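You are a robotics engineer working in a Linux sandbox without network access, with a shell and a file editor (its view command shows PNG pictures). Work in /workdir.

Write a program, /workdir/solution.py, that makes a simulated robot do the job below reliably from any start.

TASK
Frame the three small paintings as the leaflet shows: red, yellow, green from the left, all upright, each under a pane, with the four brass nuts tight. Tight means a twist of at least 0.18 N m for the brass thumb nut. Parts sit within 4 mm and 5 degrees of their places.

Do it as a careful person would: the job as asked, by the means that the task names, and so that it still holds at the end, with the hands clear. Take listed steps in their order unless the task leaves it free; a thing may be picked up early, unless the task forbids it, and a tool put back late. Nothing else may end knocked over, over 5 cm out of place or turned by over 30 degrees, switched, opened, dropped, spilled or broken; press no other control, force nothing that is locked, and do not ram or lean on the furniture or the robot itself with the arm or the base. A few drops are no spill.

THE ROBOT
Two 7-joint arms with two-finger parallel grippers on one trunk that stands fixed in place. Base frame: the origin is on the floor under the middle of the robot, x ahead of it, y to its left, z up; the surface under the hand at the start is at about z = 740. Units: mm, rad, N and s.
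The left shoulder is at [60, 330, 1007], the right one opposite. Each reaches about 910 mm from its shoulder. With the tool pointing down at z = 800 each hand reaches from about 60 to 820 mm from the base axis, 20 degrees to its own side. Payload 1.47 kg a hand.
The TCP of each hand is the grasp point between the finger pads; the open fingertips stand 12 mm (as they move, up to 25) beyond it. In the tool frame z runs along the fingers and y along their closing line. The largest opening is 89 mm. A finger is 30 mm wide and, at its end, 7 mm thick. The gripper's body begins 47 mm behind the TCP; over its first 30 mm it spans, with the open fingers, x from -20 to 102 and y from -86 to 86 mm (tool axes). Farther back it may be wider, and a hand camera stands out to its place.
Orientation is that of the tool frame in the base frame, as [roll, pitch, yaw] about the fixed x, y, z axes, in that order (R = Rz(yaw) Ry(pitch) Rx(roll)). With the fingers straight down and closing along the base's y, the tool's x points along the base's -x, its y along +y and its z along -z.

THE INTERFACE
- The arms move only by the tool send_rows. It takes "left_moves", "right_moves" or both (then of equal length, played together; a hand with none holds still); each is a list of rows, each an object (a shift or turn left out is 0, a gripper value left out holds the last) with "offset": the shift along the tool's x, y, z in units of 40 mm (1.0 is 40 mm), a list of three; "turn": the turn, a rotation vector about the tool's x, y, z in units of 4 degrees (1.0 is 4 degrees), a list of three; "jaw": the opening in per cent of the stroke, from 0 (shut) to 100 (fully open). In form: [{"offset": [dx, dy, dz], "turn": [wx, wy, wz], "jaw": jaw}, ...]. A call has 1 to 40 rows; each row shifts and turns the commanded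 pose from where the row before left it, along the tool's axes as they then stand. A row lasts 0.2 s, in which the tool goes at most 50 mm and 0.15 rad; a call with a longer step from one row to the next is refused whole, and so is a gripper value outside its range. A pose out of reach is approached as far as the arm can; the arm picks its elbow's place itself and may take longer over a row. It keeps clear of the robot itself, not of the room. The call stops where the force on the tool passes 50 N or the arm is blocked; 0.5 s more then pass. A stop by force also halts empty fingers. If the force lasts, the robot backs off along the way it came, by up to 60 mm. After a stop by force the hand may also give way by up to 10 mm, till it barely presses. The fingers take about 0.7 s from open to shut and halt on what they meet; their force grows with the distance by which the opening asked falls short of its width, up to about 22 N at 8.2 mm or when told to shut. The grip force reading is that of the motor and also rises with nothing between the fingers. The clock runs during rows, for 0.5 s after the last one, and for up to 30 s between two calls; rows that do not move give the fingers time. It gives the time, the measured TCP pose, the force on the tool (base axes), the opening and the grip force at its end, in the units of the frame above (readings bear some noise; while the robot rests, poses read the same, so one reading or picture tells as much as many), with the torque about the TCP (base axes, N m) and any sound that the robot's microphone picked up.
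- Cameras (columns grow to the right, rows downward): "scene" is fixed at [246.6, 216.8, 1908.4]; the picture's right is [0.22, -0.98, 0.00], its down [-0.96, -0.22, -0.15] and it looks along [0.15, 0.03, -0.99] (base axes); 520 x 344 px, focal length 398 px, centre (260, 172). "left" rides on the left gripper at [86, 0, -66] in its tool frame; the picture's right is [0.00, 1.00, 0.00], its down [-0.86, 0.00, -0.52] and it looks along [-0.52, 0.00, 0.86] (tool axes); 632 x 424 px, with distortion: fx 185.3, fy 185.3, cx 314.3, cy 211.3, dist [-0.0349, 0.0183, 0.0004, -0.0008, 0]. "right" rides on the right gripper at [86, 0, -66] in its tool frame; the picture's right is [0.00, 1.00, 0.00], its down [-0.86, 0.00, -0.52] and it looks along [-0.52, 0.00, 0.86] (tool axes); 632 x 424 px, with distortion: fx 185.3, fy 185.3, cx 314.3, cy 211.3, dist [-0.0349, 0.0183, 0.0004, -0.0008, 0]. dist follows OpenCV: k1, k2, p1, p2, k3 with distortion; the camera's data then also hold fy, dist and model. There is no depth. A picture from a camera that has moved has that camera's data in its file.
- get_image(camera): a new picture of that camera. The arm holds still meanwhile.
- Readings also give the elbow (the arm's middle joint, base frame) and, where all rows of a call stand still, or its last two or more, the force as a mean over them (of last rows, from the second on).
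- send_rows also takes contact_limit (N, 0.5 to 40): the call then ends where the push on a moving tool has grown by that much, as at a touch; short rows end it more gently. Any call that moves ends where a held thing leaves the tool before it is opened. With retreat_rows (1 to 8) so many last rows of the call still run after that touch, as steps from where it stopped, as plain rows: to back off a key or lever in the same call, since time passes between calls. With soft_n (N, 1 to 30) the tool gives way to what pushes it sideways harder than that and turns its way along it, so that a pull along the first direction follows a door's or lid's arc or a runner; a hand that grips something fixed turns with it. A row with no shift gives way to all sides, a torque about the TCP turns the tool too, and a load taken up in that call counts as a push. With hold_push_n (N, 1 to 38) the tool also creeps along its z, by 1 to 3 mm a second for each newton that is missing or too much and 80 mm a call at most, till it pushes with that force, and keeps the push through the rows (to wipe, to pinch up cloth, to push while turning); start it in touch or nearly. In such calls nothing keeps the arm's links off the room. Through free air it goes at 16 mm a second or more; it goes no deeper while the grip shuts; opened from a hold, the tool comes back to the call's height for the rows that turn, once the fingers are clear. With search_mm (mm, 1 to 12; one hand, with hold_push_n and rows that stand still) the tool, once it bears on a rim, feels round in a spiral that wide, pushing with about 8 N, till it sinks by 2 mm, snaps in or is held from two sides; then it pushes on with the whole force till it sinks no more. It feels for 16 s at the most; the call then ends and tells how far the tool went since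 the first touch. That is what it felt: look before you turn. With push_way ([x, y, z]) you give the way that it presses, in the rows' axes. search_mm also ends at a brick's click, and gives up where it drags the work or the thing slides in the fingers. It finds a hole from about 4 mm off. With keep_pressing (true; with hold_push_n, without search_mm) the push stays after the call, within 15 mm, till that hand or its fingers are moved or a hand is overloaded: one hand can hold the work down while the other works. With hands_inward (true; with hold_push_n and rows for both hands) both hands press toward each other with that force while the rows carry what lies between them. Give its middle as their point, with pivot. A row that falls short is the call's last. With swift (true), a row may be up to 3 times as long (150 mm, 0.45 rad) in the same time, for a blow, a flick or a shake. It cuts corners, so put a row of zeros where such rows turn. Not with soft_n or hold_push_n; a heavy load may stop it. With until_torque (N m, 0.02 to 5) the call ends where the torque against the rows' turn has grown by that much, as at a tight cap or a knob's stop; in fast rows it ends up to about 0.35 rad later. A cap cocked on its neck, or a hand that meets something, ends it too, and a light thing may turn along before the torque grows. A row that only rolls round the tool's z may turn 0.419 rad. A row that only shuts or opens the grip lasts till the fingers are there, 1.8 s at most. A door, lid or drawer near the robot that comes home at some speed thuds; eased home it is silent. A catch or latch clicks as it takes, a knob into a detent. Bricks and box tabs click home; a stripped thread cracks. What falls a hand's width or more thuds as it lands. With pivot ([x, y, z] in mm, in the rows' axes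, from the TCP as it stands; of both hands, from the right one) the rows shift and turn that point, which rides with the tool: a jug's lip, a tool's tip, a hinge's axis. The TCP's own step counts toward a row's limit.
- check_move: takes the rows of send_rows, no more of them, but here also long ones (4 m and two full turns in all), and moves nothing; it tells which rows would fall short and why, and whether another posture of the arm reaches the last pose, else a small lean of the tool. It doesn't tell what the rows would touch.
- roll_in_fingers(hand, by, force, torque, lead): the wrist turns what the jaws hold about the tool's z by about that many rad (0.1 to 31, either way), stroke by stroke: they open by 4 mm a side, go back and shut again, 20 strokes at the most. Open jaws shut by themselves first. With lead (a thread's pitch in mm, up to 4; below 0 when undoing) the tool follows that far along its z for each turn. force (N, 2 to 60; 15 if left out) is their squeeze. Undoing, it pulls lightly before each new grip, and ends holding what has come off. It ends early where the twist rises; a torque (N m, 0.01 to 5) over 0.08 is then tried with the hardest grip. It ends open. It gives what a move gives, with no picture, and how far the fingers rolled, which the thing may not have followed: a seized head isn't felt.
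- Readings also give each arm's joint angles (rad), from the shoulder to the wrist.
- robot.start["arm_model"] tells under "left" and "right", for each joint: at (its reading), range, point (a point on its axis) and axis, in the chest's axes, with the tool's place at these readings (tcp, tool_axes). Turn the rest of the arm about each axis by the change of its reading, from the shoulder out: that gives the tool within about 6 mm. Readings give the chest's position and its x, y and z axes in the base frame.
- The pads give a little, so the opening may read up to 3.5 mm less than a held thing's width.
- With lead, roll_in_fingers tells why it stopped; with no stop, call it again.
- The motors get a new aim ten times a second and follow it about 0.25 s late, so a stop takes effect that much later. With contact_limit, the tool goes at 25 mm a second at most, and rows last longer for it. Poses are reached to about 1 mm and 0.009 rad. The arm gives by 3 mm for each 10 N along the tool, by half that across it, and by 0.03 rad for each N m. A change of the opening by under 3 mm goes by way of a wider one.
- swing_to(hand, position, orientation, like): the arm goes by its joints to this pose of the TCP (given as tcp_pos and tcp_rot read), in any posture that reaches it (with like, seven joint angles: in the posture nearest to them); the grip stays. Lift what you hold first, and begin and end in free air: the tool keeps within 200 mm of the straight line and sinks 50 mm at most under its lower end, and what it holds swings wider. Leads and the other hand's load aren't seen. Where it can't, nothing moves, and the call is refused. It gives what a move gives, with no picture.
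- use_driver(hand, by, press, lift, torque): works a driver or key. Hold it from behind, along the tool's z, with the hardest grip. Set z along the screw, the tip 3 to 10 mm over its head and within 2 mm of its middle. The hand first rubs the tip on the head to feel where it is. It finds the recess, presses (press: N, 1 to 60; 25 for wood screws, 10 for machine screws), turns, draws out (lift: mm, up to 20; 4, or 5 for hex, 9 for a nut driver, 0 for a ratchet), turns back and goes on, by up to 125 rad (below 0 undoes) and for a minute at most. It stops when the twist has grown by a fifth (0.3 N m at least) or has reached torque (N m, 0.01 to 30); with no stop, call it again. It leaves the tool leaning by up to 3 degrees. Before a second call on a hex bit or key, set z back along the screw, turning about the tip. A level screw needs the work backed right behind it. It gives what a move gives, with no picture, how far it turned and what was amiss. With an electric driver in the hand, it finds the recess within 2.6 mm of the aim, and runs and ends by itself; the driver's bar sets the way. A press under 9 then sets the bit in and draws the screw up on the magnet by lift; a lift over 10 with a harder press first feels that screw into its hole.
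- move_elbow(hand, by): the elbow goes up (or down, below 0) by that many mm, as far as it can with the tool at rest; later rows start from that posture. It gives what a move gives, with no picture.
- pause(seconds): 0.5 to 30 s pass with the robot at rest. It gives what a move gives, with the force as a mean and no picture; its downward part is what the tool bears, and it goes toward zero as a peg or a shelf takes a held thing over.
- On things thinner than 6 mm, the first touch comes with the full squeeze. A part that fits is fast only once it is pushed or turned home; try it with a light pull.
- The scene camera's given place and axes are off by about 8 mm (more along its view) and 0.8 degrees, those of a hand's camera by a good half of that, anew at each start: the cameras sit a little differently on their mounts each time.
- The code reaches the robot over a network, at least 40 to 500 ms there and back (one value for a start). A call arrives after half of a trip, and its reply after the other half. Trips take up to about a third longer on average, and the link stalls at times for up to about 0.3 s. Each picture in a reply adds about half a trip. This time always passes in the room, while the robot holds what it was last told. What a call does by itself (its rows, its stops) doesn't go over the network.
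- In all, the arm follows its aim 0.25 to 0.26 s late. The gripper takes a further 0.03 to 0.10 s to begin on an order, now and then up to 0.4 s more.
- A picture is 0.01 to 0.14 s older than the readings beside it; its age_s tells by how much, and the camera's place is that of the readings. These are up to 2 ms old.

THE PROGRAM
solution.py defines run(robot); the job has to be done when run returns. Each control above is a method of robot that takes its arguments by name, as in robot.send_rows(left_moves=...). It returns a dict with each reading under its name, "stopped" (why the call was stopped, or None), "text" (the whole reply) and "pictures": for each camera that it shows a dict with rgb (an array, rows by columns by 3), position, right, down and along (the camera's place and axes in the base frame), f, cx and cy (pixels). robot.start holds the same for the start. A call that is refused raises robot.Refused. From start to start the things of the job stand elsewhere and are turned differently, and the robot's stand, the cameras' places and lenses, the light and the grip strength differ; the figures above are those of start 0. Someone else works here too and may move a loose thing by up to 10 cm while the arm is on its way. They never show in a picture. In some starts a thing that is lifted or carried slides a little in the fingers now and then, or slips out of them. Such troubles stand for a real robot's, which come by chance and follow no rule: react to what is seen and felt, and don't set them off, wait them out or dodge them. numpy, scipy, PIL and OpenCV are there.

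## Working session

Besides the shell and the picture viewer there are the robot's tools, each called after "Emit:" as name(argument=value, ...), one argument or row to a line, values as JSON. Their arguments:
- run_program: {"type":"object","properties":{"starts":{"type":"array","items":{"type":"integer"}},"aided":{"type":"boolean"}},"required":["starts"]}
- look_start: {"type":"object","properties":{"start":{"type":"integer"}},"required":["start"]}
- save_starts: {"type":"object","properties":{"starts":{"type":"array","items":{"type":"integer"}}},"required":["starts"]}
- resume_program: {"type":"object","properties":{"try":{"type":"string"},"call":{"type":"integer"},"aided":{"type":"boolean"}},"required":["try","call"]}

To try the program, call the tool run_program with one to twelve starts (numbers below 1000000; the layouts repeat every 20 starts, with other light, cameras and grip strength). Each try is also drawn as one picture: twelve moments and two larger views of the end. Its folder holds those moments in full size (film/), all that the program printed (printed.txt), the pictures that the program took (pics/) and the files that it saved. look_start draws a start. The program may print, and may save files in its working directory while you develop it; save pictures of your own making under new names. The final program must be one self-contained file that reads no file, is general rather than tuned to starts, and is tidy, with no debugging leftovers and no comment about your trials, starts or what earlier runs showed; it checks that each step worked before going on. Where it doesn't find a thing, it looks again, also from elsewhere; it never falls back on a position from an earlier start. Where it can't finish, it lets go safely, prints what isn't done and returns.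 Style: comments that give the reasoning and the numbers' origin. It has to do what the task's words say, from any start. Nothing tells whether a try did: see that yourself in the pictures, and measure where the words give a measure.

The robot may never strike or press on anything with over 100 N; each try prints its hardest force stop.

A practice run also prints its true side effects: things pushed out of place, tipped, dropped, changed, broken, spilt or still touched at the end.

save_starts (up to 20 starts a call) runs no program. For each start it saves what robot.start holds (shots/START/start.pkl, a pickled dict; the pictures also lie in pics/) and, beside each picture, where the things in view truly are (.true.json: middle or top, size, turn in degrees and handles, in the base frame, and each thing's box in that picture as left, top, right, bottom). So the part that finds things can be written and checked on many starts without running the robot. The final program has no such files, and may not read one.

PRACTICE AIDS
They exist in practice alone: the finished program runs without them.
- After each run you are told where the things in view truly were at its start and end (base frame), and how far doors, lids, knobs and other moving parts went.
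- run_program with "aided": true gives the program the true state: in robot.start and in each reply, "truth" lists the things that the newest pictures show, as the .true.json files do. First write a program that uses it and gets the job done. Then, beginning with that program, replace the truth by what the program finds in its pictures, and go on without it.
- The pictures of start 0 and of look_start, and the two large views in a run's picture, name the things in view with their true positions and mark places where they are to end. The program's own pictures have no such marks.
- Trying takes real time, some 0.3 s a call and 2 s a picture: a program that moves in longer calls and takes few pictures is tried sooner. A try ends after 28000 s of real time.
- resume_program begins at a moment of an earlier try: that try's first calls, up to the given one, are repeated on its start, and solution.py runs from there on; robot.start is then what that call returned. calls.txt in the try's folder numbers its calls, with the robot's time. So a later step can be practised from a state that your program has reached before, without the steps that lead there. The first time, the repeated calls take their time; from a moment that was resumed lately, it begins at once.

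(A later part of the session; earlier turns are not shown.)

```bash
cd /workdir && cat src/f*.py
```

```text
# ---------------------------------------------------------------------------
# What is known of the table, and plans that fit into it
# ---------------------------------------------------------------------------

AREA = (180, -640), (960, 900)       # the part of the room that the hands can reach, and a little more


class Part:
    """A loose part. It is astray if it fell, was moved or did not go in: then it may lie anyhow, also on the work."""

    def __init__(self, shape, where, astray=False):
        self.shape, self.pose, self.astray = shape, where, astray
        self.bumps = []          # where the fingertips were when a try to take it failed

    def falls_from(self, where):
        self.pose, self.astray, self.bumps = pose((*where[:2, 3], TABLE + 8), yaw_of(where)), True, []

    def is_upset(self):
        """A nut falls back onto its collar from up to 48 degrees, a rail onto its underside from up to 60."""
        return lean_of(self.pose) > 48


class Seat:
    """Where a part belongs, in the frame's axes.

    entry   the height of the part's underside at which it first meets a rim or a stud
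    lean_to   the way in which it may be pushed for its neighbours to have room
    """

    def __init__(self, shape, place, yaw, entry, lean_to=(0, 0, 0)):
        self.shape, self.pose, self.entry, self.lean_to = shape, pose(place, yaw), entry, np.array(lean_to)
        self.solid = np.sort(apply(self.pose, shape.solid), 0)

    def goals(self, frame):
        return [frame @ self.pose @ pose(yaw=turn) for turn in self.shape.turns]

    def holds(self, frame, where):
        """Is a part at this pose in the seat, or can it be brought in without lifting it?"""
        if self.shape is NUT:
            return apart(frame @ self.pose, where) < 4
        # The play allows about 2 mm at the corners. A plate that hangs on its pocket's rim can be pushed in.
        leeway = (12, 5, 12) if self.shape.holds is PLATE_HOLDS else (3.5, 3.5, 2.5)
        return any(np.all(abs(corners(inverse(goal) @ where, self.shape.solid) - self.shape.hull) < leeway)
                   for goal in self.goals(frame))


# The leaflet's steps. Seen with the paintings upright, the frame's x runs to the right.
STEPS = [
    [Seat(shape, (k * PITCH, 0, POCKET_FLOOR), 0, FRAME_TOP) for k, shape in zip((-1, 0, 1), PAINTINGS)],
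    [Seat(PANE, (k * PITCH, 0, POCKET_FLOOR + 6), 0, FRAME_TOP) for k in (-1, 0, 1)],
    [Seat(MOUNT, (0, 0, FRAME_TOP), 0, STUD_TOP)],
    [Seat(SHORT_RAIL, (k * 133, 0, MOUNT_TOP), 90, STUD_TOP, (k, 0, 0)) for k in (-1, 1)],
    [Seat(LONG_RAIL, (0, k * 60, MOUNT_TOP), 0, STUD_TOP - 7, (0, k, 0)) for k in (-1, 1)],
    [Seat(NUT, (x, y, RAIL_TOP), 0, STUD_TOP) for x, y in STUDS],
]


class Grip:
    """A way to hold a part.

    tool    the tool's pose in the part's axes
    depth   how far the fingertips go past the part's top
    seats   whether the part can be put into its seat so
    laid    the part's pose over a level place as it is let go there
    """

    def __init__(self, tool, width, depth, cost=0.0, seats=False, laid=np.eye(4)):
        self.tool, self.width, self.depth, self.cost, self.seats, self.laid = tool, width, depth, cost, seats, laid
        self.open, self.shut = np.vstack([finger_points(width + 14), BODY_POINTS]), finger_points(width)


@functools.cache
def grips_of(shape):
    # A part may be fetched with the tool leaning, which reaches 4 mm farther for each degree.
    leans = (0, -10, 10, -20, 20) if shape.holds is PLATE_HOLDS else (0,) if shape is FRAME else (0, -10, 10)
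    grips = []
    for (x, y, yaw, width), flip, lean in itertools.product(shape.holds, (0, 180), leans):
        tool = (pose((x, y, shape.size[2] - shape.depth), yaw + flip) @ pose(tilt=(0, lean, 0))
                @ tool_pose(fingertip(width) * UP, 0))
        # A long rail's end shows in the picture only if it is the near one and lies under the camera.
        unseen_end = shape is LONG_RAIL and x * tool[0, 0] <= 0
        off_axis = shape is NUT and (x, y) != (0, 0)
        # A plate taken by its ends leaves the fingers little room, so that is the last resort.
        cost = 0.03 * np.hypot(x, y) + abs(lean) / 4 + 3 * unseen_end + 3 * off_axis + 13 * (width > 70)
        grips.append(Grip(tool, width, shape.depth, cost, not lean and not off_axis))
    return grips


def righting_grips(part):
    """Ways to take a nut or rail that lies on its side or back, and to let it go turned towards upright.

    Over the table the tool can lean 25 degrees with its camera down, 50 with it up, and 42 sideways.
    That rights a part from its side, and brings a nut from its back onto its side.
    """
    shape, on_back = part.shape, lean_of(part.pose) > 135
    upper_side = np.degrees(np.arctan2(part.pose[2, 1], part.pose[2, 0]))
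    # Each way is: the tool's yaw, lean and offset along its x, the width held, and the turn before letting go.
    if shape is NUT:
        # It is held near the fingers' lower corner, which then stays clear of the ground. Where
        # there is no room to lean, it is first carried into the open as it lies.
        ways = [(0, -25, 9, 26, 75)] if on_back else [(0, -22, 9, 26, 68), (180, 40, -9, 26, 62)]
        ways += [(yaw, 0, x, 14 if yaw % 180 else 26, 0) for yaw in range(0, 360, 360 if on_back else 90) for x in (-9, 9)]
        sides, past, depth = (range(0, 360, 15), 3.5, 15) if on_back else ([upper_side], 7, 19)
    else:
        ways = [(yaw, 0, x, 14, 42) for yaw in (-90, 90) for x in (0, -20, 20)]
        sides, past, depth = [90 * np.sign(upper_side)], shape.depth - 12, shape.depth
    grips = []
    for side, (yaw, lean, x, width, turn) in itertools.product(sides, ways):
        # These axes have z upwards as the part lies, and y along the line that it is to be turned about.
        lying = pose((7 + (shape is NUT)) * UP, side) @ pose(tilt=(0, 180 if on_back else 90, 0))
        tool = lying @ pose(yaw=yaw) @ pose(tilt=(0, lean, 0)) @ tool_pose((x, 0, fingertip(width) - past), 0)
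        laid = pose(yaw=side) @ pose(tilt=(0, turn, 0)) @ inverse(lying)
        lowest = apply(laid, np.vstack([shape.hull, apply(tool, finger_points(width))]))[:, 2].min()
        grips.append(Grip(tool, width, depth, 0 if turn else 12, laid=pose(-lowest * UP) @ laid))
    return grips


class Move:
    """One hand takes a part to a goal: its seat, or (seat None) a place to be picked up from again."""

    def __init__(self, cost, hand=None, grip=None, goal=None, seat=None):
        self.cost, self.hand, self.grip, self.goal, self.seat = cost, hand, grip, goal, seat


def cheapest(moves):
    return min(moves, key=lambda move: move.cost, default=Move(np.inf))


class Room:
    def __init__(self, hands):
        self.hands = hands
        self.frame = self.leaflet = None
        self.loose = []          # parts that were seen lying about
        self.filled = []         # seats that have their part
        self.rests = []          # level places that a part was taken from
        self.sweeps = {}         # what seat_cost has worked out for nuts
        self.sheet = self.bare = self.rim = None     # the table from above, its free cells, its outline

    def has(self, shape):
        return any(seat.shape is shape for seat in self.filled)

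    def on_studs(self):
        return [seat for seat in self.filled if seat.pose[2, 3] >= FRAME_TOP]

    def covers(self, but=None):
        """The rails and nuts that are in place, as things that stand in a camera's way."""
        return [(self.frame @ seat.pose, seat.shape) for seat in self.on_studs()
                if seat is not but and seat.shape is not MOUNT]

    def bare_edges(self):
        """The frame's own edges. In a filled pocket the plate's edge shows better, and would pass for the rim."""
        outline, *pockets = FRAME.edges
        return [outline] + [pocket for pocket, seat in zip(pockets, STEPS[0]) if seat not in self.filled]

    def landmarks(self):
        """Edges that have no play on the frame: its studs, the nuts on them, and its own while they show."""
        stud = [stud_edges(RAIL_TOP if self.has(SHORT_RAIL) else MOUNT_TOP)]
        marks = [] if self.has(MOUNT) else self.bare_edges()
        for seat in STEPS[-1]:
            place = seat.pose[:3, 3]
            marks += ([edges.shifted(place) for edges in NUT.edges] if seat in self.filled
                      else [edges.shifted(place * (1, 1, 0)) for edges in stud])
        return marks

    def seat_of(self, part):
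        """The seat that a loose part has got into by itself, or without all having gone to plan."""
        return next((seat for step in STEPS for seat in step if seat.shape is part.shape
                     and seat not in self.filled and seat.holds(self.frame, part.pose)), None)

    def known(self, but=None):
        """The pose and shape of every part whose place is sure, loose or seated."""
        return ([(part.pose, part.shape) for part in self.loose if part is not but and not part.astray]
                + [(self.frame @ seat.pose, seat.shape) for seat in self.filled])

    def is_taken(self, part, where):
        """Is what looks like this part there another one?"""
        middle = (where @ part.shape.middle)[:3, 3]
        return any(clearance([middle], other, shape.solid) < 1.5
                   for other, shape in self.known(but=part) if shape.colour == part.shape.colour)

    def above_ground(self, points):
        """How far points stay clear of the table and the work."""
        solids = FRAME_SOLIDS + [seat.solid for seat in self.filled]
        return min(points[:, 2].min() - TABLE, clearance(points, self.frame, solids))

    def clear_of_furniture(self, points):
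        """Clear of the leaflet, and of the robot's stand with the feet of the arms?"""
        if self.leaflet is not None and clearance(points, self.leaflet, LEAFLET + [[-10, 0, 0], [0, 0, 0]]) <= 0:
            return False
        return points[:, 0].min() > 135

    def pose_cost(self, hand, tool, width):
        """Infinite if the hand cannot work at this pose; above zero near its limits."""
        stretch = max(hand.stretch(tool), hand.stretch(pose(50 * UP) @ tool))
        wrist = abs(hand.wrist(tool)) + lean_of(tool @ DOWN) * 0.7
        if stretch > REACH or wrist > WRIST_RANGE:
            return np.inf
        if not self.clear_of_furniture(apply(tool, np.vstack([finger_points(width + 14), BODY_POINTS]))):
            return np.inf
        # A lean across the arm's plane twists the forearm.
        across = np.degrees(np.arcsin(abs((pose(yaw=-hand.bearing(tool)) @ tool)[1, 2])))
        return max(0, stretch - REACH + 12) / 6 + max(0, wrist - 100) / 20 + max(0, across - 20) / 2

    def grip_cost(self, hand, part, where, grip):
        """The same for gripping a part at `where`, with the room that the fingers have there."""
        tool = where @ grip.tool
        cost = grip.cost + self.pose_cost(hand, tool, grip.width)
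        if np.isinf(cost):
            return cost
        points = apply(tool, grip.open)
        gap = min([clearance(points, self.frame, FRAME_SOLIDS + [seat.solid for seat in self.filled])]
                  + [clearance(points, other.pose, other.shape.solid) for other in self.loose if other is not part])
        sunk = -min(gap, self.above_ground(apply(tool, grip.shut)))
        tips = apply(tool, finger_ends(grip.width))
        cost += sum(10 * ramp(np.linalg.norm(tips[:, None] - bump, axis=2).min(), 45, 15) for bump in part.bumps)
        # What is not bare table may be a tray's rim, which is 10 mm high.
        cost += 2 * sum(tip[2] < TABLE + 5 and not self.sheet.at(self.bare, tip) for tip in tips)
        return cost + 1.5 * np.clip(6 - gap, 0, 6) + 4 * max(0, sunk - 0.8)

    def seat_cost(self, hand, goal, grip, shape):
        """The same for putting a part into its seat; a nut is turned there in strokes of 140 degrees."""
        tool = goal @ grip.tool
        if shape is not NUT:
            return self.pose_cost(hand, tool, grip.width)
        key = hand, tuple(tool.round(3).flat)        # a nut's many grips and turns come to a few tool poses
        if key not in self.sweeps:
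            sweep = (self.pose_cost(hand, tool @ pose(yaw=turn), grip.width) for turn in range(0, 141, 20))
            self.sweeps[key] = max(sweep) if hand.wrist(tool) > 0 else np.inf
        return self.sweeps[key]

    def seat_costs(self, seat, frame):
        """For each hand and grip the best way to seat the part."""
        return [cheapest(Move(self.seat_cost(hand, goal, grip, seat.shape), hand, grip, goal, seat)
                         for goal in seat.goals(frame))
                for hand in self.hands for grip in grips_of(seat.shape) if grip.seats]

    def moves_from(self, part, where, endings):
        for end in endings:
            if np.isfinite(end.cost):
                yield Move(end.cost + self.grip_cost(end.hand, part, where, end.grip),
                           end.hand, end.grip, end.goal, end.seat)

    def direct(self, part, seat):
        return cheapest(self.moves_from(part, part.pose, self.seat_costs(seat, self.frame)))

    def free_cells(self, but=None):
        free = self.bare.copy()
        for where, solid in [(part.pose, part.shape.solid) for part in self.loose if part is not but]:
            free[self.sheet.polygon(corners(where, solid + [[-6], [6]]))] = 0
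        return free

    def resting_places(self, part, keep_free):
        """Level poses at which the part can be put down, the nearest to both arms first."""
        free = self.free_cells(but=part)
        free[self.sheet.polygon(corners(self.frame, FRAME.solid + [[-12], [12]]))] = 0
        if keep_free is not None:
            free[self.sheet.polygon(keep_free)] = 0
        length, width, _ = part.shape.size
        # The fingers need 16 mm on the two sides that they hold; elsewhere 6 will do.
        length, width = (length + 32, width + 12) if part.shape.holds[0][2] else (length + 12, width + 32)
        if part.shape is NUT:    # it may be held from any side, and may roll
            length = width = 70
        places = []
        for yaw in range(0, 180, 30):
            score, _ = self.sheet.match([free], lambda x, y: 1.0 * within(x, y, length, width),
                                        np.hypot(length, width) / 2, [yaw])
            # The middle of a free patch is safer than its edge, so the patches are thinned first.
            fits = (score > 0.999).astype(np.uint8)
            depth = cv2.distanceTransform(fits, cv2.DIST_L2, 3)
            fits = (depth > 0) & (depth >= np.minimum(cv2.dilate(depth, np.ones((9, 9), np.uint8)), 4))
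            _, first = np.unique(self.sheet.points[fits] // 24, axis=0, return_index=True)
            places += [pose(point, yaw) for point in self.sheet.points[fits][first]]
        if keep_free is None and not part.is_upset():
            places += [rest.pose for rest in self.rests if np.array_equal(rest.shape.size[:2], part.shape.size[:2])
                       and all(apart(rest.pose, other.pose) > 70 for other in self.loose)]
        middle = pose((470, 0, 0))
        return sorted(places, key=lambda where: apart(where, middle) + 0.3 * apart(where, part.pose))

    def by_way_of_table(self, part, seat, starts=None, keep_free=None):
        """The best move to a resting place from which the part can then be seated.

        starts limits the hands and grips, as for a part that is already held.
        """
        grips = righting_grips(part) if part.is_upset() else grips_of(part.shape)
        starts = starts or [Move(self.grip_cost(hand, part, part.pose, grip), hand, grip)
                            for hand in self.hands for grip in grips]
        starts = sorted((move for move in starts if np.isfinite(move.cost)), key=lambda move: move.cost)[:8]
        endings = self.seat_costs(seat, self.frame) if seat else []
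        found = []
        for place in self.resting_places(part, keep_free):
            for where in (place, place @ pose(yaw=180)):
                move = cheapest(Move(start.cost + self.grip_cost(start.hand, part, where @ start.grip.laid, start.grip),
                                     start.hand, start.grip, where @ start.grip.laid) for start in starts)
                if seat and np.isfinite(move.cost):
                    move.cost += cheapest(self.moves_from(part, where, endings)).cost
                if np.isfinite(move.cost):
                    found.append(move)
            if len(found) > 24:
                break
        return cheapest(found)

    def plan(self, part, seat):
        if part.is_upset():
            return self.by_way_of_table(part, None)
        move = self.direct(part, seat)
        if move.cost > 12:
            detour = self.by_way_of_table(part, seat)
            detour.cost += 12
            move = cheapest([move, detour])
        return move

    def workable(self, frame):
        """Can every empty seat be reached if the frame lies there? The nuts' are the hardest."""
        seats = [seat for step in STEPS[::-1] for seat in step if seat not in self.filled]
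        return all(np.isfinite(cheapest(self.seat_costs(seat, frame)).cost) for seat in seats)

    def frame_shift(self):
        """The shortest slide of the frame over the bare table that makes it workable.

        Gives the shift, the corners of the ground that it sweeps, and the loose parts in the way.
        """
        free = self.bare.copy()
        # Beside a part the table was hidden from the cameras for some 15 mm.
        for where, solid in [(part.pose, part.shape.solid) for part in self.loose] + [(self.frame, FRAME.solid)]:
            free[self.sheet.polygon(corners(where, solid + [[-16], [16]]))] = 1
        # It may overhang the table's edge by a little.
        free[self.sheet.polygon(widened(self.rim, 25)) & ~self.sheet.polygon(widened(self.rim, -8))] = 1
        options = []
        for shift in itertools.product(range(-130, 41, 10), range(-100, 101, 10), [0]):
            solid = FRAME.solid + [[-5], [5]]
            swept = np.vstack([corners(self.frame, solid), corners(pose(shift) @ self.frame, solid)])
            cells = self.sheet.polygon(swept)
            if np.count_nonzero(cells & (free == 0)) < 12:
                blocking = [part for part in self.loose
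                            if (cells & self.sheet.polygon(corners(part.pose, part.shape.solid))).any()]
                options.append((np.linalg.norm(shift) + 80 * len(blocking), np.array(shift, float), swept, blocking))
        for _, shift, swept, blocking in sorted(options, key=lambda option: option[0]):
            # 5 mm short of the aim must do too, for the frame gives a little in the fingers.
            if shift.any() and self.workable(pose(shift - 5 * unit(shift)) @ self.frame):
                return shift, swept, blocking
        raise Trouble('there is no place for the frame at which the hands reach all of it')


def widened(outline, by):
    """A convex outline with its corners moved out along both axes."""
    return outline + by * np.sign(outline - (outline.min(0) + outline.max(0)) / 2)
```

```bash
cd /workdir && cat src/g*.py
```

```text
# ---------------------------------------------------------------------------
# Going about and looking
# ---------------------------------------------------------------------------

def attitudes(shape, astray):
    """The tilts that a fit is begun with. Even at the start a rail or nut may lie aslant on a tray's rim."""
    # One side may rest on something up to 35 mm high.
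    pitch, roll = np.minimum(18, 2000 / shape.size[:2])
    tilts = [(0, 0, 0)]
    if astray or shape.colour in ('wood', 'brass'):
        tilts += [(-roll, 0, 0), (roll, 0, 0)]
    if astray or shape is NUT:
        tilts += [(0, -pitch, 0), (0, pitch, 0)]
    if astray and shape.colour == 'wood':
        tilts += [(-90, 0, 0), (90, 0, 0)]
    if astray and shape is NUT:
        tilts += [apply(pose(yaw=yaw), (90, 0, 0)) for yaw in range(0, 360, 30)]
    return tilts


def measure(part, views, guess, screens):
    """The pose of a part near a rough one."""
    shape, middle = part.shape, guess @ part.shape.middle
    tries = []
    for rise, tilt in itertools.product((0, -7, 7), attitudes(shape, part.astray)):
        start = pose(middle[:3, 3] + rise * UP, yaw_of(guess)) @ pose(tilt=tilt) @ inverse(shape.middle)
        # A nut is too small to show a tilt of a few degrees, so it is taken to be level if that fits nearly as well.
        level = shape is NUT and not any(tilt)
        fit = refine([Fit(shape.edges, start, LEVEL if level else LOOSE, screens)], views, (9, 6, 4, 2.5, 1.5, 1.0))
        # A few points agree more easily than many.
        tries.append((fit.count / (fit.seen + 15) + 0.1 * level, fit))
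        if fit.support > 0.88 and not part.astray:
            break
    best = max(tries, key=lambda item: item[0])[1]
    if shape is NUT and part.astray and lean_of(best.pose) < 48:
        turned = best.pose @ shape.middle @ pose(tilt=(180, 0, 0)) @ inverse(shape.middle)
        fit = refine([Fit(shape.edges, turned, best.belief, screens)], views)
        if shows_collar(fit.pose, views):
            return fit
    return best


def shows_collar(where, views):
    """Does a nut have its collar up? Its outline is much the same both ways, but the collar's rim shows all round."""
    inner, outer = (np.concatenate([sample(view.image, view.project(apply(where, [s[0] for s in circle(radius, 0, count=36)])))
                                    for view in views]) for radius in (8, 10))
    # The log of the brightness drops by about 0.3 across the rim, and by under 0.05 on the head's flat top.
    return np.median((log_colour(inner) - log_colour(outer))[:, :2].mean(1)) > 0.1


def colour_share(shape, where, views):
    """How much of a painting at this pose has the painting's colour, in the view that shows the most of it."""
    points = apply(where, list(itertools.product(range(-21, 22, 3), range(-33, 34, 3), [shape.size[2]])))
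    return max(np.mean(sample(view.maps()[shape.colour], view.project(points)) * view.sees(points)) for view in views)


def measure_held(shape, view, held, screens):
    """The pose of a part that was at `held` in the tool's axes, but may have slid since."""
    # Between the pads it can slide along x and z and turn about y; little else. One picture does not
    # tell how far off a nut is, so its depth in the fingers is left to the touch on the stud.
    turn, (depth, pitch) = abs(held[:3, :3].T), (0.1, 1) if shape is NUT else (0.5, 2)
    belief = np.r_[turn @ (1.5, 0.3, depth), turn @ (0.7, pitch, 0.7)]
    # The long edges agree wherever it has slid to, so the fit is begun at several places. Each try has
    # a handicap, for a wider search finds some more edges by chance.
    tries = [(0.05 * (x != 0), x, 1, (2.5, 2, 1.5, 1.0)) for x in (0, -3, 3, -6, 6, -9, 9)]
    tries.append((0.15, 0, 3, (10, 7, 4, 2.5, 1.5, 1.0)))
    fits = [(handicap, refine([Fit(shape.edges, view.tool @ pose((x, 0, 0)) @ held, belief * looseness, screens)],
                              [view], radii)) for handicap, x, looseness, radii in tries]
    return max(fits, key=lambda item: item[1].support - item[0])[1]


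def stood_upright(where, views):
    """The painting's pose with its y towards the top. All three show a pale plant whose leaves rise from the stem."""
    x, y = np.meshgrid(np.arange(-20.0, 21), np.arange(-32.0, 33))
    points, rising = apply(where, np.dstack([x, y, np.full_like(x, 6)])), 0.0
    for view in views:
        seen = cv2.erode(view.sees(points).astype(np.uint8), np.ones((5, 5), np.uint8))
        pale = cv2.GaussianBlur(log_colour(sample(view.image, view.project(points))[..., 2]), (0, 0), 1)
        upwards, across = np.gradient(pale)
        # Right of the stem, the edges of a rising leaf have slopes of opposite signs; left of it, of the same.
        rising -= (np.clip(x / 6, -1, 1) * upwards * across * seen * seen[::-1]).sum()
    return where if rising > 0 else where @ pose(yaw=180)


class Scout:
    """Moves the hands over the table and keeps the Room up to date."""

    def __init__(self, robot):
        self.robot = robot
        self.hands = self.left, self.right = Hand(robot, 'left'), Hand(robot, 'right')
        self.room = Room(self.hands)

    # -- getting about --

    def travel(self, hand, goal, opening=None):
        """Only one arm is over the work at a time."""
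        self.park(self.other(hand))
        self.move(hand, goal, opening)

    def move(self, hand, goal, opening):
        """Up to a safe height, across, and down to the goal; if need be by a way nearer to the robot."""
        outline = np.vstack([hand.outline(), finger_points(opening or hand.read('width'))])

        def lack(tool):
            return max(0.0, SAFE - apply(tool, outline)[:, 2].min())

        def raised(tool):
            return pose(lack(tool) * UP) @ tool

        def drawn_back(tool, by):
            return pose((-np.clip(tool[0, 3] - 380, 0, by), 0, 0)) @ tool

        if hand.twist() > 26 and apart(hand.tool(), goal) > 80:
            # A swing may dip by 50 mm on its way, and the end of a held rail by some more.
            hand.rise(lack(pose(-65 * UP) @ hand.tool()))
            hand.untwist()
        elif lack(hand.tool()) > 4:
            hand.rise(lack(hand.tool()))
        start, end, routes = hand.tool(), raised(goal), []
        for by in (0, 40, 80, 130, 190, 260):
            stations = [drawn_back(start, by), drawn_back(end, by), end] if by else [end]
            path = hand.line(start, stations[0], unwound=hand.unwound_wrist())
            for a, b in zip(stations, stations[1:]):
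                path += hand.line(a, b)
            path = [raised(tool) for tool in path]
            routes.append((sum(not self.room.clear_of_furniture(apply(tool, outline)) for tool in path), by, path))
            if routes[-1][0] == 0:
                break
        hand.follow(min(routes)[2], opening, rest=0 if lack(goal) else 2)
        if lack(goal):
            # A long move can end 5 mm off, so the way down is a move of its own.
            hand.go(goal, step=25.0, contact_limit=GUARD)

    def park(self, hand):
        place = tool_pose((330, 560 * hand.outward, 980), 180)
        if apart(hand.tool(), place) > 30:
            self.move(hand, place, None if hand.part else STROKE)

    def other(self, hand):
        return self.right if hand is self.left else self.left

    def nearest_hand(self, where):
        return min(self.hands, key=lambda hand: np.linalg.norm(where[:3, 3] - hand.shoulder))

    def look(self, hand, tool):
        """A picture from as near to this pose as the arm's reach and the leaflet allow."""
        outline = hand.outline() if hand.part else np.vstack([finger_points(STROKE), BODY_POINTS])
        tool = hand.within_reach(pose(max(0.0, SAFE - apply(tool, outline)[:, 2].min()) * UP) @ tool)
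        way = (tool[:3, 3] - hand.shoulder) * (1, 1, 0)
        tool = pose(unit(way) * max(0.0, 190 - np.linalg.norm(way))) @ tool      # the elbow bends no further
        while tool[0, 3] > 400 and not self.room.clear_of_furniture(apply(tool, outline)):
            tool = pose((-10, 0, 0)) @ tool
        excess = hand.wrist(tool) - np.clip(hand.wrist(tool), -WRIST_RANGE, WRIST_RANGE)
        self.travel(hand, tool @ pose(yaw=excess), None if hand.part else STROKE)
        return hand.view()

    def look_from_both_sides(self, hand, shape, where, tool=None):
        """Two pictures 110 mm apart, from just high enough to show all of the part."""
        top = apply(where, shape.size[2] * UP)
        if tool is None:
            tool = min((tool_pose(top, yaw_of(where) + shape.view_yaw + flip) for flip in (0, 180)),
                       key=lambda tool: abs(hand.wrist(tool)))
        tool = tool_pose(top, yaw_of(tool @ DOWN))
        ahead = relative(tool, corners(where, shape.solid))[:, 0].max() * 0.45 - 45
        sides = [tool @ pose((ahead, side, -65 - 0.22 * shape.size.max())) for side in (-55, 55)]
        return [self.look(hand, side) for side in sorted(sides, key=lambda side: apart(side, hand.tool()))]

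    def touch(self, hand, where, headroom=7):
        """How high above the frame's underside the surface is that is expected at this tool pose."""
        opening = 14
        self.travel(hand, pose((fingertip(opening) + headroom + 7) * UP) @ where, opening)
        hand.align(pose((fingertip(opening) + headroom) * UP) @ where, [(0, 0, 0)], 2.0, 2.0)
        hand.feel(-(headroom + 7) * UP, 3)
        return hand.tips() - self.room.frame[2, 3]

    # -- the first look round --

    def survey(self):
        """Four pictures from high up show the whole table. Then the frame serves to check both cameras."""
        views = [self.look(hand, tool_pose((480, y, 1005), yaw)) for hand, y, yaw in (
            (self.right, -330, 270), (self.right, 20, 270), (self.left, 560, 90), (self.left, 200, 90))]
        self.map_table(views)
        _, frame = next(self.likely_places(FRAME, views, AREA, TABLE + FRAME_TOP, 3.0, 1))
        # The frame is the same both ways round; its top is taken to be the side away from the robot.
        self.room.frame = frame if frame[0, 1] > 0 else frame @ pose(yaw=180)
        self.room.leaflet = find_leaflet(views, self.room.frame)
        first_place = self.room.frame
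        self.feel_height(self.left, self.calibrate(self.left, LEVEL))
        # Both arms read true to well under a millimetre, so the second may lean on the first one's result.
        self.calibrate(self.right, (0.7, 0.7, 0.01, 0.01, 0.01, 0.2))
        self.map_table(views)
        self.room.leaflet = find_leaflet(views, first_place)
        # Long before short and paintings before nuts: the one could pass for the other.
        kit = [(painting, 1) for painting in PAINTINGS]
        for shape, count in kit + [(MOUNT, 1), (LONG_RAIL, 2), (SHORT_RAIL, 2), (NUT, 4), (PANE, 3)]:
            for _, where in self.likely_places(shape, views, AREA, shape.height, 2 if shape in (NUT, PANE) else 3, count):
                self.room.loose.append(Part(shape, stood_upright(where, views) if shape in PAINTINGS else where))

    def map_table(self, views):
        room = self.room
        room.sheet = Sheet(views, *AREA, TABLE, 2.0)
        room.bare = bare_table(room.sheet)
        count, labels, stats, _ = cv2.connectedComponentsWithStats(room.bare)
        large = np.isin(labels, [k for k in range(1, count) if stats[k, cv2.CC_STAT_AREA] > 1500])
        if not large.any():
            raise Trouble('the table is not to be seen')
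        room.rim = cv2.convexHull(room.sheet.points[large][:, :2].astype(np.float32))[:, 0]

    def likely_places(self, shape, views, area, height, step, count, part=None):
        """Candidates for a shape: on the table, and not where something other than `part` is known to be."""
        room = self.room
        # On the frame a part may lie on others, so only those are left out that have much its colour.
        known = [(where, other) for where, other in room.known(but=part)
                 if apart(where, room.frame) > 150 or {other.colour, shape.colour} in ({shape.colour}, {'yellow', 'brass'})]
        # A strip of the wooden floor beside the table would pass for a rail.
        sheet = Sheet(views, *area, height, step, room.leaflet, widened(room.rim, 0 if shape.colour == 'wood' else 15),
                      [corners(where, other.solid + [[-2], [2]]) for where, other in known])
        return candidates(shape, sheet, count)

    def calibrate(self, hand, belief):
        """Find how the camera sits on the hand, from pictures of the frame with the hand turned four ways."""
        for _ in range(3):
            centre = apply(self.room.frame, FRAME_TOP * UP)
            bearing = hand.bearing(tool_pose(centre, 0))
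            inward = pose(yaw=bearing)[:3, :3] @ (0, -25, 0)
            ways = [(90, (0, 0, 0)), (150, inward), (210, (0, -25, 0)), (270, (0, 0, 0))]
            ways.sort(key=lambda way: way[0] * -np.sign(hand.unwound_wrist()))
            views = [self.look(hand, tool_pose(centre, bearing + yaw, tilt) @ pose((-20, 0, -110))) for yaw, tilt in ways]
            hand.camera.correction = np.eye(4)
            fit = refine([Fit(FRAME.edges, self.room.frame, belief)], views, (12, 8, 6, 4, 2.5, 1.5, 1, 1), hand.camera)
            # Each picture must agree by itself, or the frame was moved in between.
            if all(support(FRAME.edges, fit.pose, view) > 0.45 for view in views) and fit.support > 0.6:
                self.room.frame = fit.pose
                return views
            hand.camera.correction = np.eye(4)
            self.search_frame(hand)
            belief = (10, 10, belief[2], 0.01, 0.01, 10)
        raise Trouble('the frame back is not to be found')

    def feel_height(self, hand, views):
        """Pictures hardly tell a lower frame from a higher camera; a touch on the frame's wall does."""
        room = self.room
        tools = [room.frame @ tool_pose((x, y, FRAME_TOP), yaw) for x, y, *_ in FRAME.holds for yaw in (0, 180)]
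        tool = min(tools, key=lambda tool: hand.stretch(tool) + abs(hand.wrist(tool)))
        error = self.touch(hand, tool) - FRAME_TOP
        if abs(error) < 3:
            fit = Fit(FRAME.edges, pose(error * UP) @ room.frame, SLIDING)
            room.frame = refine([fit], views, (4, 2.5, 1.5, 1, 1), hand.camera).pose

    # -- the frame --

    def track_frame(self, views, screens=(), leeway=0.5):
        """Correct the frame's pose by what is within 2.5 mm of where it should be; tells whether it is there.

        Mount and rails have play, so they only bear witness; the pose comes from the landmarks.
        """
        room, screens = self.room, list(screens)
        own = Fit(room.landmarks(), room.frame, (leeway, leeway, 0.01, 0.01, 0.01, 0.4 * leeway), screens)
        fits = [own] + [Fit(seat.shape.edges[:1], room.frame @ seat.pose, SEATED, screens + room.covers(but=seat))
                        for seat in room.on_studs() if seat.shape is not NUT]
        refine(fits, views, (2.5, 2.0, 1.5, 1.0))
        if sum(fit.count - 0.45 * fit.seen for fit in fits) <= 0 or own.count < max(6, 0.3 * own.seen):
            return False
        room.frame = own.pose
        return True

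    def locate_frame(self, hand):
        """Measure the frame from two pictures that show all of it."""
        room = self.room
        if hand.part and hand.part.shape.size[0] > 100:      # it would hide too much
            hand = self.other(hand)
        edges, lift = (MOUNT.edges, pose(FRAME_TOP * UP)) if room.has(MOUNT) else (room.bare_edges(), np.eye(4))
        for _ in range(3):
            views = self.look_from_both_sides(hand, FRAME, room.frame)
            rough = refine([Fit(edges, room.frame @ lift, SLIDING, room.covers())], views, (8, 6, 4, 2.5, 1.5, 1.0))
            if rough.support > 0.45:
                room.frame = rough.pose @ inverse(lift)
                if self.track_frame(views, leeway=2.0):
                    return
            self.search_frame(hand)
        raise Trouble('the frame back is not to be found')

    def search_frame(self, hand):
        """Find the frame roughly after it has been moved, looking from higher up and round about."""
        room = self.room
        shape, height = (MOUNT, MOUNT_TOP) if room.has(MOUNT) else (FRAME, FRAME_TOP)
        for aside in (0, 150, -150, 300, -300):
            centre = apply(room.frame, height * UP) + (0, aside, 0)
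            view = self.look(hand, tool_pose(centre, 180) @ pose((-20, 0, -220)))
            score, where = next(self.likely_places(shape, [view], (centre - 330, centre + 330), centre[2], 3.0, 1))
            if score > 0.6:
                yaw = yaw_of(room.frame) + (yaw_of(where) - yaw_of(room.frame) + 90) % 180 - 90
                room.frame = pose((*where[:2, 3], room.frame[2, 3]), yaw)
                return
        raise Trouble('the frame back is not to be found')

    # -- loose parts --

    def guesses(self, part, views, centre, span):
        """Where in these pictures, within span of the centre, the part may be: scores and poses, the best first."""
        shape = part.shape
        # It may lie on anything from the table to the studs; two pictures agree only at its true height.
        heights = TABLE + shape.size[2] + (np.arange(2, 51, 8) if len(views) > 1 else np.array([8, 26]))
        step, area = 1.5 if span < 200 else 2.0 if shape.size[0] < 100 else 2.5, (centre - span, centre + span)
        places, distinct = [], []
        for height in heights:
            places += self.likely_places(shape, views, area, height, step, 3, part)
        for score, where in sorted(places, key=lambda place: -place[0]):
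            if all(apart(where, other) > 15 for _, other in distinct):
                distinct.append((score, where))
        return distinct

    def recognise(self, part, views, guess):
        """The fit of the part near this guess, if it can be believed."""
        shape, room = part.shape, self.room
        screens = [(where, other) for where, other in room.known(but=part)
                   if (other.size[2] > 10 or other is shape is PANE) and apart(where, guess) < 250]
        fit = measure(part, views, guess, screens)
        if shape in PAINTINGS and colour_share(shape, fit.pose, views) < 0.25:       # all three have the same edges
            return None
        # Beside the frame nothing is higher than a pane on its tray, 18 mm. Only rails and nuts can lie steeply.
        lowest = apply(fit.pose, shape.hull)[:, 2].min() - TABLE
        on_frame = clearance(apply(fit.pose, shape.hull), room.frame, box(330, 184, 0, 99)) < 0
        possible = -4 < lowest < (60 if on_frame else 22) and (lean_of(fit.pose) < 36 or shape.size[2] > 10)
        enough = fit.support > shape.least and fit.count > max(36, 0.55 * shape.size.max())
        return fit if possible and enough and not room.is_taken(part, fit.pose) else None

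    def inspect(self, hand, part, tool=None):
        """Measure a part from close by; tells whether it is there, or near there."""
        shape, room = part.shape, self.room
        for _ in range(3):
            views = self.look_from_both_sides(hand, shape, part.pose, tool)
            fit = None if part.astray else self.recognise(part, views, part.pose)
            if fit is None:
                part.astray = True
                places = self.guesses(part, views, part.pose[:3, 3], shape.size.max() / 2 + 130)
                guesses = [where for score, where in places if score > 0.25][:3]
                fits = [self.recognise(part, views, where) for where in guesses + [part.pose]]
                fit = max(filter(None, fits), key=lambda fit: fit.count * fit.support, default=None)
            if fit is None:
                # What lies off the middle of these pictures is worth another look; what lies in it is not.
                if not guesses or apart(guesses[0], part.pose) < 25:
                    return False
                part.pose = guesses[0]
            else:
                moved, part.pose = apart(fit.pose, part.pose), fit.pose
                if moved < 25:
                    if shape in PAINTINGS:
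                        part.pose = stood_upright(part.pose, views)
                    elif shape is NUT and lean_of(part.pose) < 1:        # so that some grips lie along the rails
                        part.pose = pose(part.pose[:3, 3], yaw_of(room.frame))
                    return True
            tool = None
        return False

    def search(self, shape, near):
        """Look over the table, beginning at `near`, until a loose part of this shape is found."""
        room, part, tried, doubtful = self.room, Part(shape, near, astray=True), [], []

        def found(where):
            if any(apart(where, other) < 25 for other in tried):
                return False
            tried.append(where)
            part.pose = where
            if self.inspect(self.nearest_hand(where), part):
                room.loose.append(part)
            return part in room.loose

        # The places overlap widely, for a pane shows only from 25 degrees or more beside the upright.
        spots = [pose((x, y, 0)) for x in (400, 620) for y in range(-420, 721, 190)]
        for spot in [near] + sorted(spots, key=lambda spot: apart(spot, near)):
            centre = np.r_[spot[:2, 3], shape.height]
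            view = self.look(self.nearest_hand(spot), tool_pose(centre + (120 + shape.size.max() / 3) * UP, 180))
            for score, where in self.guesses(part, [view], centre, 300):
                if score > shape.likely and found(where):
                    return
                doubtful.append((score, where))
        if not any(found(where) for _, where in sorted(doubtful, key=lambda item: -item[0])[:12]):
            raise Trouble(f'no {shape.name} is to be found')
```

```bash
cd /workdir && cat src/h*.py
```

```text
# ---------------------------------------------------------------------------
# The job
# ---------------------------------------------------------------------------

TIGHT = 0.27                 # N m: half as much again as is asked for
# Where a part is tried, in mm beside its seat, with a new look before each round.
# The arm's own scatter often does it at the second go.
ROUNDS = [[(0, 0), (0, 0)], [(0, 0), (0.7, 0), (-0.7, 0)], [(0, 0), (0, 0.7), (0, -0.7)],
          [(0.7, 0.7), (-0.7, -0.7), (0.7, -0.7), (-0.7, 0.7)]]


class Job(Scout):

    def do(self):
        self.persist(self.survey)
        for step in STEPS:
            for _ in step:
                self.persist(self.fill_one, step)
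        # The stack settles as its four corners are drawn down, so each nut is tried once more.
        for seat in self.room.filled[-4:]:
            self.persist(self.tighten_again, seat)

    def persist(self, action, *arguments):
        for tries_left in reversed(range(8)):
            try:
                return action(*arguments)
            except (Trouble, self.robot.Refused) as trouble:
                if not tries_left:
                    raise
                print(f'Trying again: {trouble}.')
                self.empty_hands()

    def fill_one(self, step):
        self.make_workable()
        self.fill(*self.choose([seat for seat in step if seat not in self.room.filled]))

    def choose(self, seats):
        """The part and seat that are easiest to bring together; but first one that may be lying on the work."""
        room = self.room
        for shape in dict.fromkeys(seat.shape for seat in seats):
            if not any(part.shape is shape for part in room.loose):
                self.search(shape, room.frame)
        pairs = [(part, seat) for seat in seats for part in room.loose if part.shape is seat.shape]
        return min(pairs, key=lambda pair: (not pair[0].astray, room.seat_of(pair[0]) is not pair[1], room.direct(*pair).cost))

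    def fill(self, part, seat):
        """Bring the part into its seat, if need be by way of the table and the other hand."""
        room = self.room
        for _ in range(7):
            hand = self.find_again(part, room.plan(part, seat))
            if room.seat_of(part):
                seat = room.seat_of(part)
                if part.shape is NUT:
                    hand = self.reach_for_stud(seat, part.pose[2, 3] - room.frame[2, 3])
            else:
                move = room.plan(part, seat)
                if np.isinf(move.cost):
                    raise Trouble(f'no hand can bring the {part.shape.name} to its place')
                hand = move.hand
                self.pick(part, move)
                if move.seat is None:
                    self.set_down(hand, move.goal)
                    continue
                self.insert(hand, seat, inverse(room.frame) @ move.goal)
                part.astray = True       # until it has been felt in its place
                if part.shape is NUT:
                    # The first grip was not about the nut's very axis, and maybe not deep.
                    self.reach_round_nut(hand, tool_pose((*seat.pose[:2, 3], STUD_TOP - 1.4 + NUT.size[2]),
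                                                         yaw_of(inverse(room.frame) @ move.goal @ move.grip.tool @ DOWN)))
            if part.shape is NUT:
                self.tighten(hand, seat)
            elif not self.bed_down(hand, seat):
                continue
            room.loose.remove(part)
            room.filled.append(seat)
            return
        raise Trouble(f'the {part.shape.name} does not go into its place')

    def find_again(self, part, move):
        """A close look by the hand that is likely to take the part; gives that hand."""
        hand = move.hand or self.nearest_hand(part.pose)
        if not self.inspect(hand, part, part.pose @ move.grip.tool if move.hand else None):
            self.room.loose.remove(part)
            self.search(part.shape, part.pose)
            raise Trouble(f'a {part.shape.name} was not where it had been')
        return hand

    # -- taking and putting down --

    def pick(self, part, move):
        hand, grip, shape, room = move.hand, move.grip, part.shape, self.room
        # Where a try has failed before, as at a tray's rim, less room and less depth must do.
        opening = grip.width + (9 if part.bumps else 14)
        slack = 1.2 if grip.depth < 6 else 5 if not part.bumps else 6 if shape is NUT else 7
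        self.travel(hand, part.pose @ grip.tool @ pose((0, 0, -grip.depth - 22)), opening)
        fit = refine([Fit(shape.edges, part.pose, (2, 2, 0.3, 0.5, 0.5, 1))], [hand.view()], (4, 2.5, 1.5, 1.0))
        if fit.support < 0.25:
            raise Trouble(f'the {shape.name} has moved')
        part.pose = fit.pose
        goal = part.pose @ grip.tool
        hand.align(goal @ pose((0, 0, -grip.depth - 2)), grip.shut, 0.9, 1.0)
        left = hand.feel(goal[:3, 3] - hand.tool()[:3, 3], 4)
        blocked = hand.reply['stopped'] and left > slack
        if not blocked:
            if grip.depth < 6:
                # The fingertips sink as they close, so a thin part is met gently and at the right height.
                sunk = -room.above_ground(apply(goal, grip.shut))
                hand.jaw(grip.width + 5)
                hand.align(pose(np.clip(sunk - 0.3, 0, 1.5) * UP) @ goal, grip.shut, 1.5, 0.35, tries=5, limit=2 * GUARD)
            hand.jaw(0)
        if blocked or abs(hand.read('width') - grip.width) > 3:
            part.bumps.append(apply(hand.tool(), finger_ends(grip.width)))
            hand.jaw(opening)
            hand.back_off(15)
            raise Trouble(f'the fingers got no hold on the {shape.name}')
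        # The pads centre the part and square it up; along them it stays as it lay.
        slip = inverse(hand.tool()) @ goal
        hand.part, hand.grip, hand.grip_width = part, grip, hand.read('width')
        hand.held = pose(slip[:3, 3] * (1, 0, 1), tilt=turn_of(slip) * (0, 1, 0)) @ inverse(grip.tool)
        if not part.astray and lean_of(part.pose) < 4 and apart(part.pose, room.frame) > 170:
            room.rests.append(Part(shape, pose(part.pose[:3, 3], yaw_of(part.pose))))
        hand.go(pose(8 * UP) @ hand.tool(), step=4.0, rest=0)

    def set_down(self, hand, where):
        """Lower the held part until it, or a fingertip, touches."""
        part, goal = hand.part, where @ inverse(hand.held)
        self.travel(hand, pose(20 * UP) @ goal)
        hand.align(pose(8 * UP) @ goal, hand.grip.shut, 1.5, 2.0)
        hand.feel(-16 * UP, 3)
        hand.rise(hand.tips() - hand.tips(wider=12))         # of a tool that leans sideways, one finger opens downwards
        hand.release()
        hand.back_off(hand.grip.depth + 8)
        part.astray = False
        if lean_of(part.pose) > 10:
            part.falls_from(part.pose)

    def empty_hands(self):
        for hand in self.hands * 3:
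            if hand.part:
                move = self.room.by_way_of_table(hand.part, None, [Move(0, hand, hand.grip)])
                try:
                    self.set_down(hand, move.goal if move.hand else hand.part.pose)
                except (Trouble, self.robot.Refused) as trouble:
                    print(f'While putting a part down: {trouble}.')
        if any(hand.part for hand in self.hands):
            raise Trouble('a part cannot be put down')

    # -- seating --

    def sight(self, hand, placed):
        """One picture of the held part and the frame, from beside the seat so that the studs show."""
        shape, room = hand.part.shape, self.room
        for _ in range(3):
            tool = room.frame @ placed @ inverse(hand.held)
            if shape.colour == 'wood':
                aside = (-10, 36 * np.sign(relative(tool, room.frame[:3, 3])[1]), 0)
            else:
                aside = (-25, 0, -40) if shape is MOUNT else (-45, 0, 0)
            view = self.look(hand, tool @ pose(aside))
            fit = measure_held(shape, view, hand.held, room.covers() if shape.colour == 'wood' else [])
            if fit.support > 0.4:
                hand.held = inverse(view.tool) @ fit.pose
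            if self.track_frame([view], [(view.tool @ hand.held, shape)]):
                return
            before = room.frame
            self.locate_frame(hand)
            if apart(before, room.frame) < 3:        # it has not moved: the close view was a poor one
                return
        raise Trouble('the frame keeps moving')

    def insert(self, hand, seat, placed):
        """Lower the held part into the seat (placed: its pose there, in the frame's axes) and let go.

        The play is 1 mm and the arm is good to half of that, so a part that stops on a rim or a stud
        is lifted and tried again.
        """
        shape, room = seat.shape, self.room

        def height():
            return (inverse(room.frame) @ hand.tool() @ hand.held)[2, 3]

        for tries in ROUNDS:
            if tries is ROUNDS[2]:
                self.locate_frame(hand)
            self.sight(hand, placed)
            tool = room.frame @ placed @ inverse(hand.held)
            if hand.stretch(tool) > REACH + 8:
                raise Trouble(f'the place of the {shape.name} is out of reach')
            # The fingers stop on the frame; a plate drops the rest of the way. A nut stays on top of its stud.
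            below_tips = apply(tool, finger_points(hand.grip_width))[:, 2].min() - (room.frame @ placed)[2, 3]
            end = STUD_TOP - 1 if shape is NUT else max(placed[2, 3], FRAME_TOP - below_tips)
            start = max(seat.entry, end) + (3 if shape.size[0] > 100 else 2)
            self.travel(hand, pose((start + 8 - placed[2, 3]) * UP) @ tool)
            for aside in tries:
                shift = np.r_[aside, start - placed[2, 3]] + 0.3 * seat.lean_to
                hand.align(room.frame @ pose(shift) @ placed @ inverse(hand.held), corners(hand.held, shape.solid), 0.45, 1.0)
                hand.feel((end - (4 if shape is NUT else 1.5) - height()) * UP, 2.5)
                if end + 1.5 < height() < seat.entry - 5:
                    # It is on the studs, and rubs on them or on its neighbour.
                    hand.go(pose(room.frame[:3, :3] @ seat.lean_to * 0.7 + UP) @ hand.tool(), rest=0)
                    hand.feel((end - 1.5 - height()) * UP, 7)
                excess = height() - end
                if shape is not NUT:
                    # Nothing could stop a rail less than 7 mm above its seat; it has slid in the fingers.
                    is_in = excess < (0.8 if shape.holds is PLATE_HOLDS else 4.5)
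                elif abs(excess) < 1.7:
                    is_in = self.catch_thread(hand)
                else:
                    # It has slid along the fingers: it is that much farther along the camera's line of sight.
                    is_in, hand.held = False, pose(np.clip(excess, -4, 6) * np.array([-1, 0, 1])) @ hand.held
                if is_in:
                    hand.release()
                    return
                hand.go(pose((start - height()) * UP) @ hand.tool(), step=8.0, rest=0)
        raise Trouble(f'the {shape.name} does not go into its place')

    def catch_thread(self, hand):
        """Give the held nut one stroke under a light push; tells whether it then withstands a light pull."""
        start = hand.tool()
        strokes = [start @ hand.held @ pose(yaw=-turn) @ inverse(hand.held) for turn in range(0, 141, 7)]
        hand.follow(strokes[1:], hold_push_n=3)
        hand.go(pose(UP) @ hand.tool(), rest=1)      # the arm gives by 1 mm under that push
        if hand.feel(5 * UP, 3) > 1.5:
            hand.go(pose(-UP) @ hand.tool(), rest=0)
            return True
        hand.follow([pose(5 * UP) @ tool for tool in strokes[::-1]])
        return False

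    def excess(self, hand, seat):
        """By touch, how much higher than it should be a plate, the mount or a rail lies in its seat."""
        room, shape = self.room, seat.shape
        spots = [(other, room.frame @ seat.pose @ tool_pose((x, y, shape.size[2]), yaw + flip), np.hypot(x, y))
                 for other in self.hands for x, y, yaw, _ in shape.holds for flip in (0, 180)]
        hand, tool, _ = min(spots, key=lambda spot: room.pose_cost(spot[0], pose(25 * UP) @ spot[1], 14) + spot[2] / 10
                            + 8 * (spot[0] is not hand) + abs(hand.wrist(spot[1]) - hand.unwound_wrist()) / 100)
        return self.touch(hand, tool, headroom=18 if shape.size[0] > 100 else 12) - seat.solid[1, 2]

    def bed_down(self, hand, seat):
        """Feel whether a part is down in its seat. A plate that hangs on its pocket's rim is pushed in."""
        if seat.shape.holds is not PLATE_HOLDS:
            return abs(self.excess(hand, seat)) < 1.5        # on a stud's tip, its middle would be 7 mm or more too high
        for attempt in range(5):
            # A plate gives by about 0.6 mm under the fingers; on the rim its middle is 2 mm or more too high.
            excess = self.excess(hand, seat) + 0.6
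            if excess < 1.3:
                return excess > -1.5
            if attempt < 4:
                self.squeeze(seat, attempt % 2)
        return False

    def squeeze(self, seat, axis):
        """Centre a plate over its pocket, along one of its axes, with fingers that shut as they slide on the frame."""
        room, width = self.room, seat.shape.size[axis]
        tools = [room.frame @ tool_pose((seat.pose[0, 3], 0, FRAME_TOP + fingertip(STROKE)), yaw - 90 * axis) for yaw in (90, 270)]
        move = cheapest(Move(room.pose_cost(hand, tool, width) + apart(hand.tool(), tool) / 100, hand, goal=tool)
                        for hand in self.hands for tool in tools)
        if np.isinf(move.cost):
            return
        hand = move.hand
        self.travel(hand, pose(20 * UP) @ move.goal, STROKE)
        hand.align(pose(10 * UP) @ move.goal, finger_points(STROKE), 0.7, 1.5)
        hand.feel(-13 * UP, 3)
        # The fingertips sink by up to 11 mm as they shut, so they go in steps while the hand keeps the push light.
        steps = np.arange(width - 6, STROKE - 3, 3.5)[::-1]
        hand.send([row for opening in steps for row in (jaw_row(opening), {})], hold_push_n=3)
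        hand.jaw(width + 12)

    def tighten(self, hand, seat):
        """Run the nut between the fingers down its stud, 7 turns of 1 mm pitch, and feel that it is down."""
        room, grip = self.room, inverse(self.room.frame) @ hand.tool()
        for _ in range(3):
            for _ in range(4):           # a call turns it for a minute, which is about three turns
                hand.reply = self.robot.roll_in_fingers(hand=hand.side, by=25.0, lead=1.0, torque=TIGHT)
                if hand.reply['stopped']:
                    break
            tight = 'torque asked for' in (hand.reply['stopped'] or '')
            top = tool_pose(seat.pose[:3, 3] + NUT.size[2] * UP, yaw_of(grip @ DOWN))
            excess = self.touch(hand, room.frame @ top, headroom=12) - top[2, 3]
            if excess < -3:
                raise Trouble('the nut is not on its stud')
            if tight and excess < 1.8:
                return
            self.reach_round_nut(hand, pose(excess * UP) @ top)
            if tight:                    # it has bound on its way down: a turn back frees it
                hand.reply = self.robot.roll_in_fingers(hand=hand.side, by=-min(6.3, 6.3 * (6 - excess)), lead=-1.0)
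        raise Trouble('the nut does not run down its stud')

    def reach_round_nut(self, hand, top):
        """Open fingers round a nut on its stud; top is the tool's pose on the nut's top, in the frame's axes."""
        width = NUT.size[0]
        goal = self.room.frame @ pose((fingertip(width) - NUT.depth) * UP) @ top
        self.travel(hand, pose((NUT.depth + 12) * UP) @ goal, width + 14)
        hand.align(pose((NUT.depth + 2) * UP) @ goal, finger_points(width), 0.9, 1.0)
        hand.feel(goal[:3, 3] - hand.tool()[:3, 3], 4)
        hand.align(goal, finger_points(width), 0.6, 1.0)

    def reach_for_stud(self, seat, height):
        """The same for a nut that is at this height on its stud, from afar; gives the hand."""
        room = self.room
        move = cheapest(room.seat_costs(seat, room.frame))
        hand = move.hand or self.nearest_hand(room.frame @ seat.pose)
        tool = move.goal @ move.grip.tool if move.hand else tool_pose((0, 0, 0), 120)
        yaw = yaw_of(inverse(room.frame) @ tool @ DOWN)
        self.locate_frame(hand)              # tightening a nut can turn the frame a little
        self.reach_round_nut(hand, tool_pose((*seat.pose[:2, 3], height + NUT.size[2]), yaw))
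        return hand

    def tighten_again(self, seat):
        self.tighten(self.reach_for_stud(seat, RAIL_TOP), seat)

    # -- moving the frame --

    def make_workable(self):
        """If a stud is out of both hands' reach, or too near the leaflet, slide the frame a little."""
        room = self.room
        if room.workable(room.frame):
            return
        shift, swept, blocking = room.frame_shift()
        for part in blocking:
            self.find_again(part, Move(np.inf))
            move = room.by_way_of_table(part, None, keep_free=widened(swept[:, :2], 10))
            if np.isinf(move.cost):
                raise Trouble(f'there is no other place for the {part.shape.name} that lies before the frame')
            self.pick(part, move)
            self.set_down(move.hand, move.goal)
        hand = self.nearest_hand(room.frame)
        aim = room.frame[:3, 3] + shift
        self.locate_frame(hand)
        body = Part(FRAME, room.frame)
        grip = min(grips_of(FRAME), key=lambda grip: sum(
            room.pose_cost(hand, pose(by) @ room.frame @ grip.tool, grip.width) for by in (0 * shift, shift)) + grip.cost)
        goal = body.pose @ grip.tool
        self.travel(hand, pose(25 * UP) @ goal, grip.width + 14)
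        hand.align(pose((FRAME.depth + 2) * UP) @ goal, finger_points(grip.width), 1.2, 1.0)
        if hand.feel(goal[:3, 3] - hand.tool()[:3, 3], 4) > FRAME.depth - 3.2:
            raise Trouble('the fingers found no hold on the frame')
        hand.jaw(0)
        before = hand.tool()
        hand.feel((aim - room.frame[:3, 3]) * (1, 1, 0), 15)
        room.frame = pose((hand.tool() - before)[:3, 3] * (1, 1, 0)) @ room.frame
        hand.jaw(grip.width + 14)
        self.locate_frame(hand)

    def finish(self):
        self.empty_hands()
        for hand in self.hands:
            self.park(hand)


def run(robot):
    job = Job(robot)
    try:
        job.do()
        print('The three paintings are framed and the four nuts are tight.')
    except (Trouble, robot.Refused) as trouble:
        missing = [seat.shape.name for step in STEPS for seat in step if seat not in job.room.filled]
        print(f'Stopped: {trouble}. Not done: {", ".join(missing) or "the last check of the nuts"}.')
    try:
        job.finish()
    except (Trouble, robot.Refused) as trouble:
        print(f'The hands are not clear of the work: {trouble}.')
```

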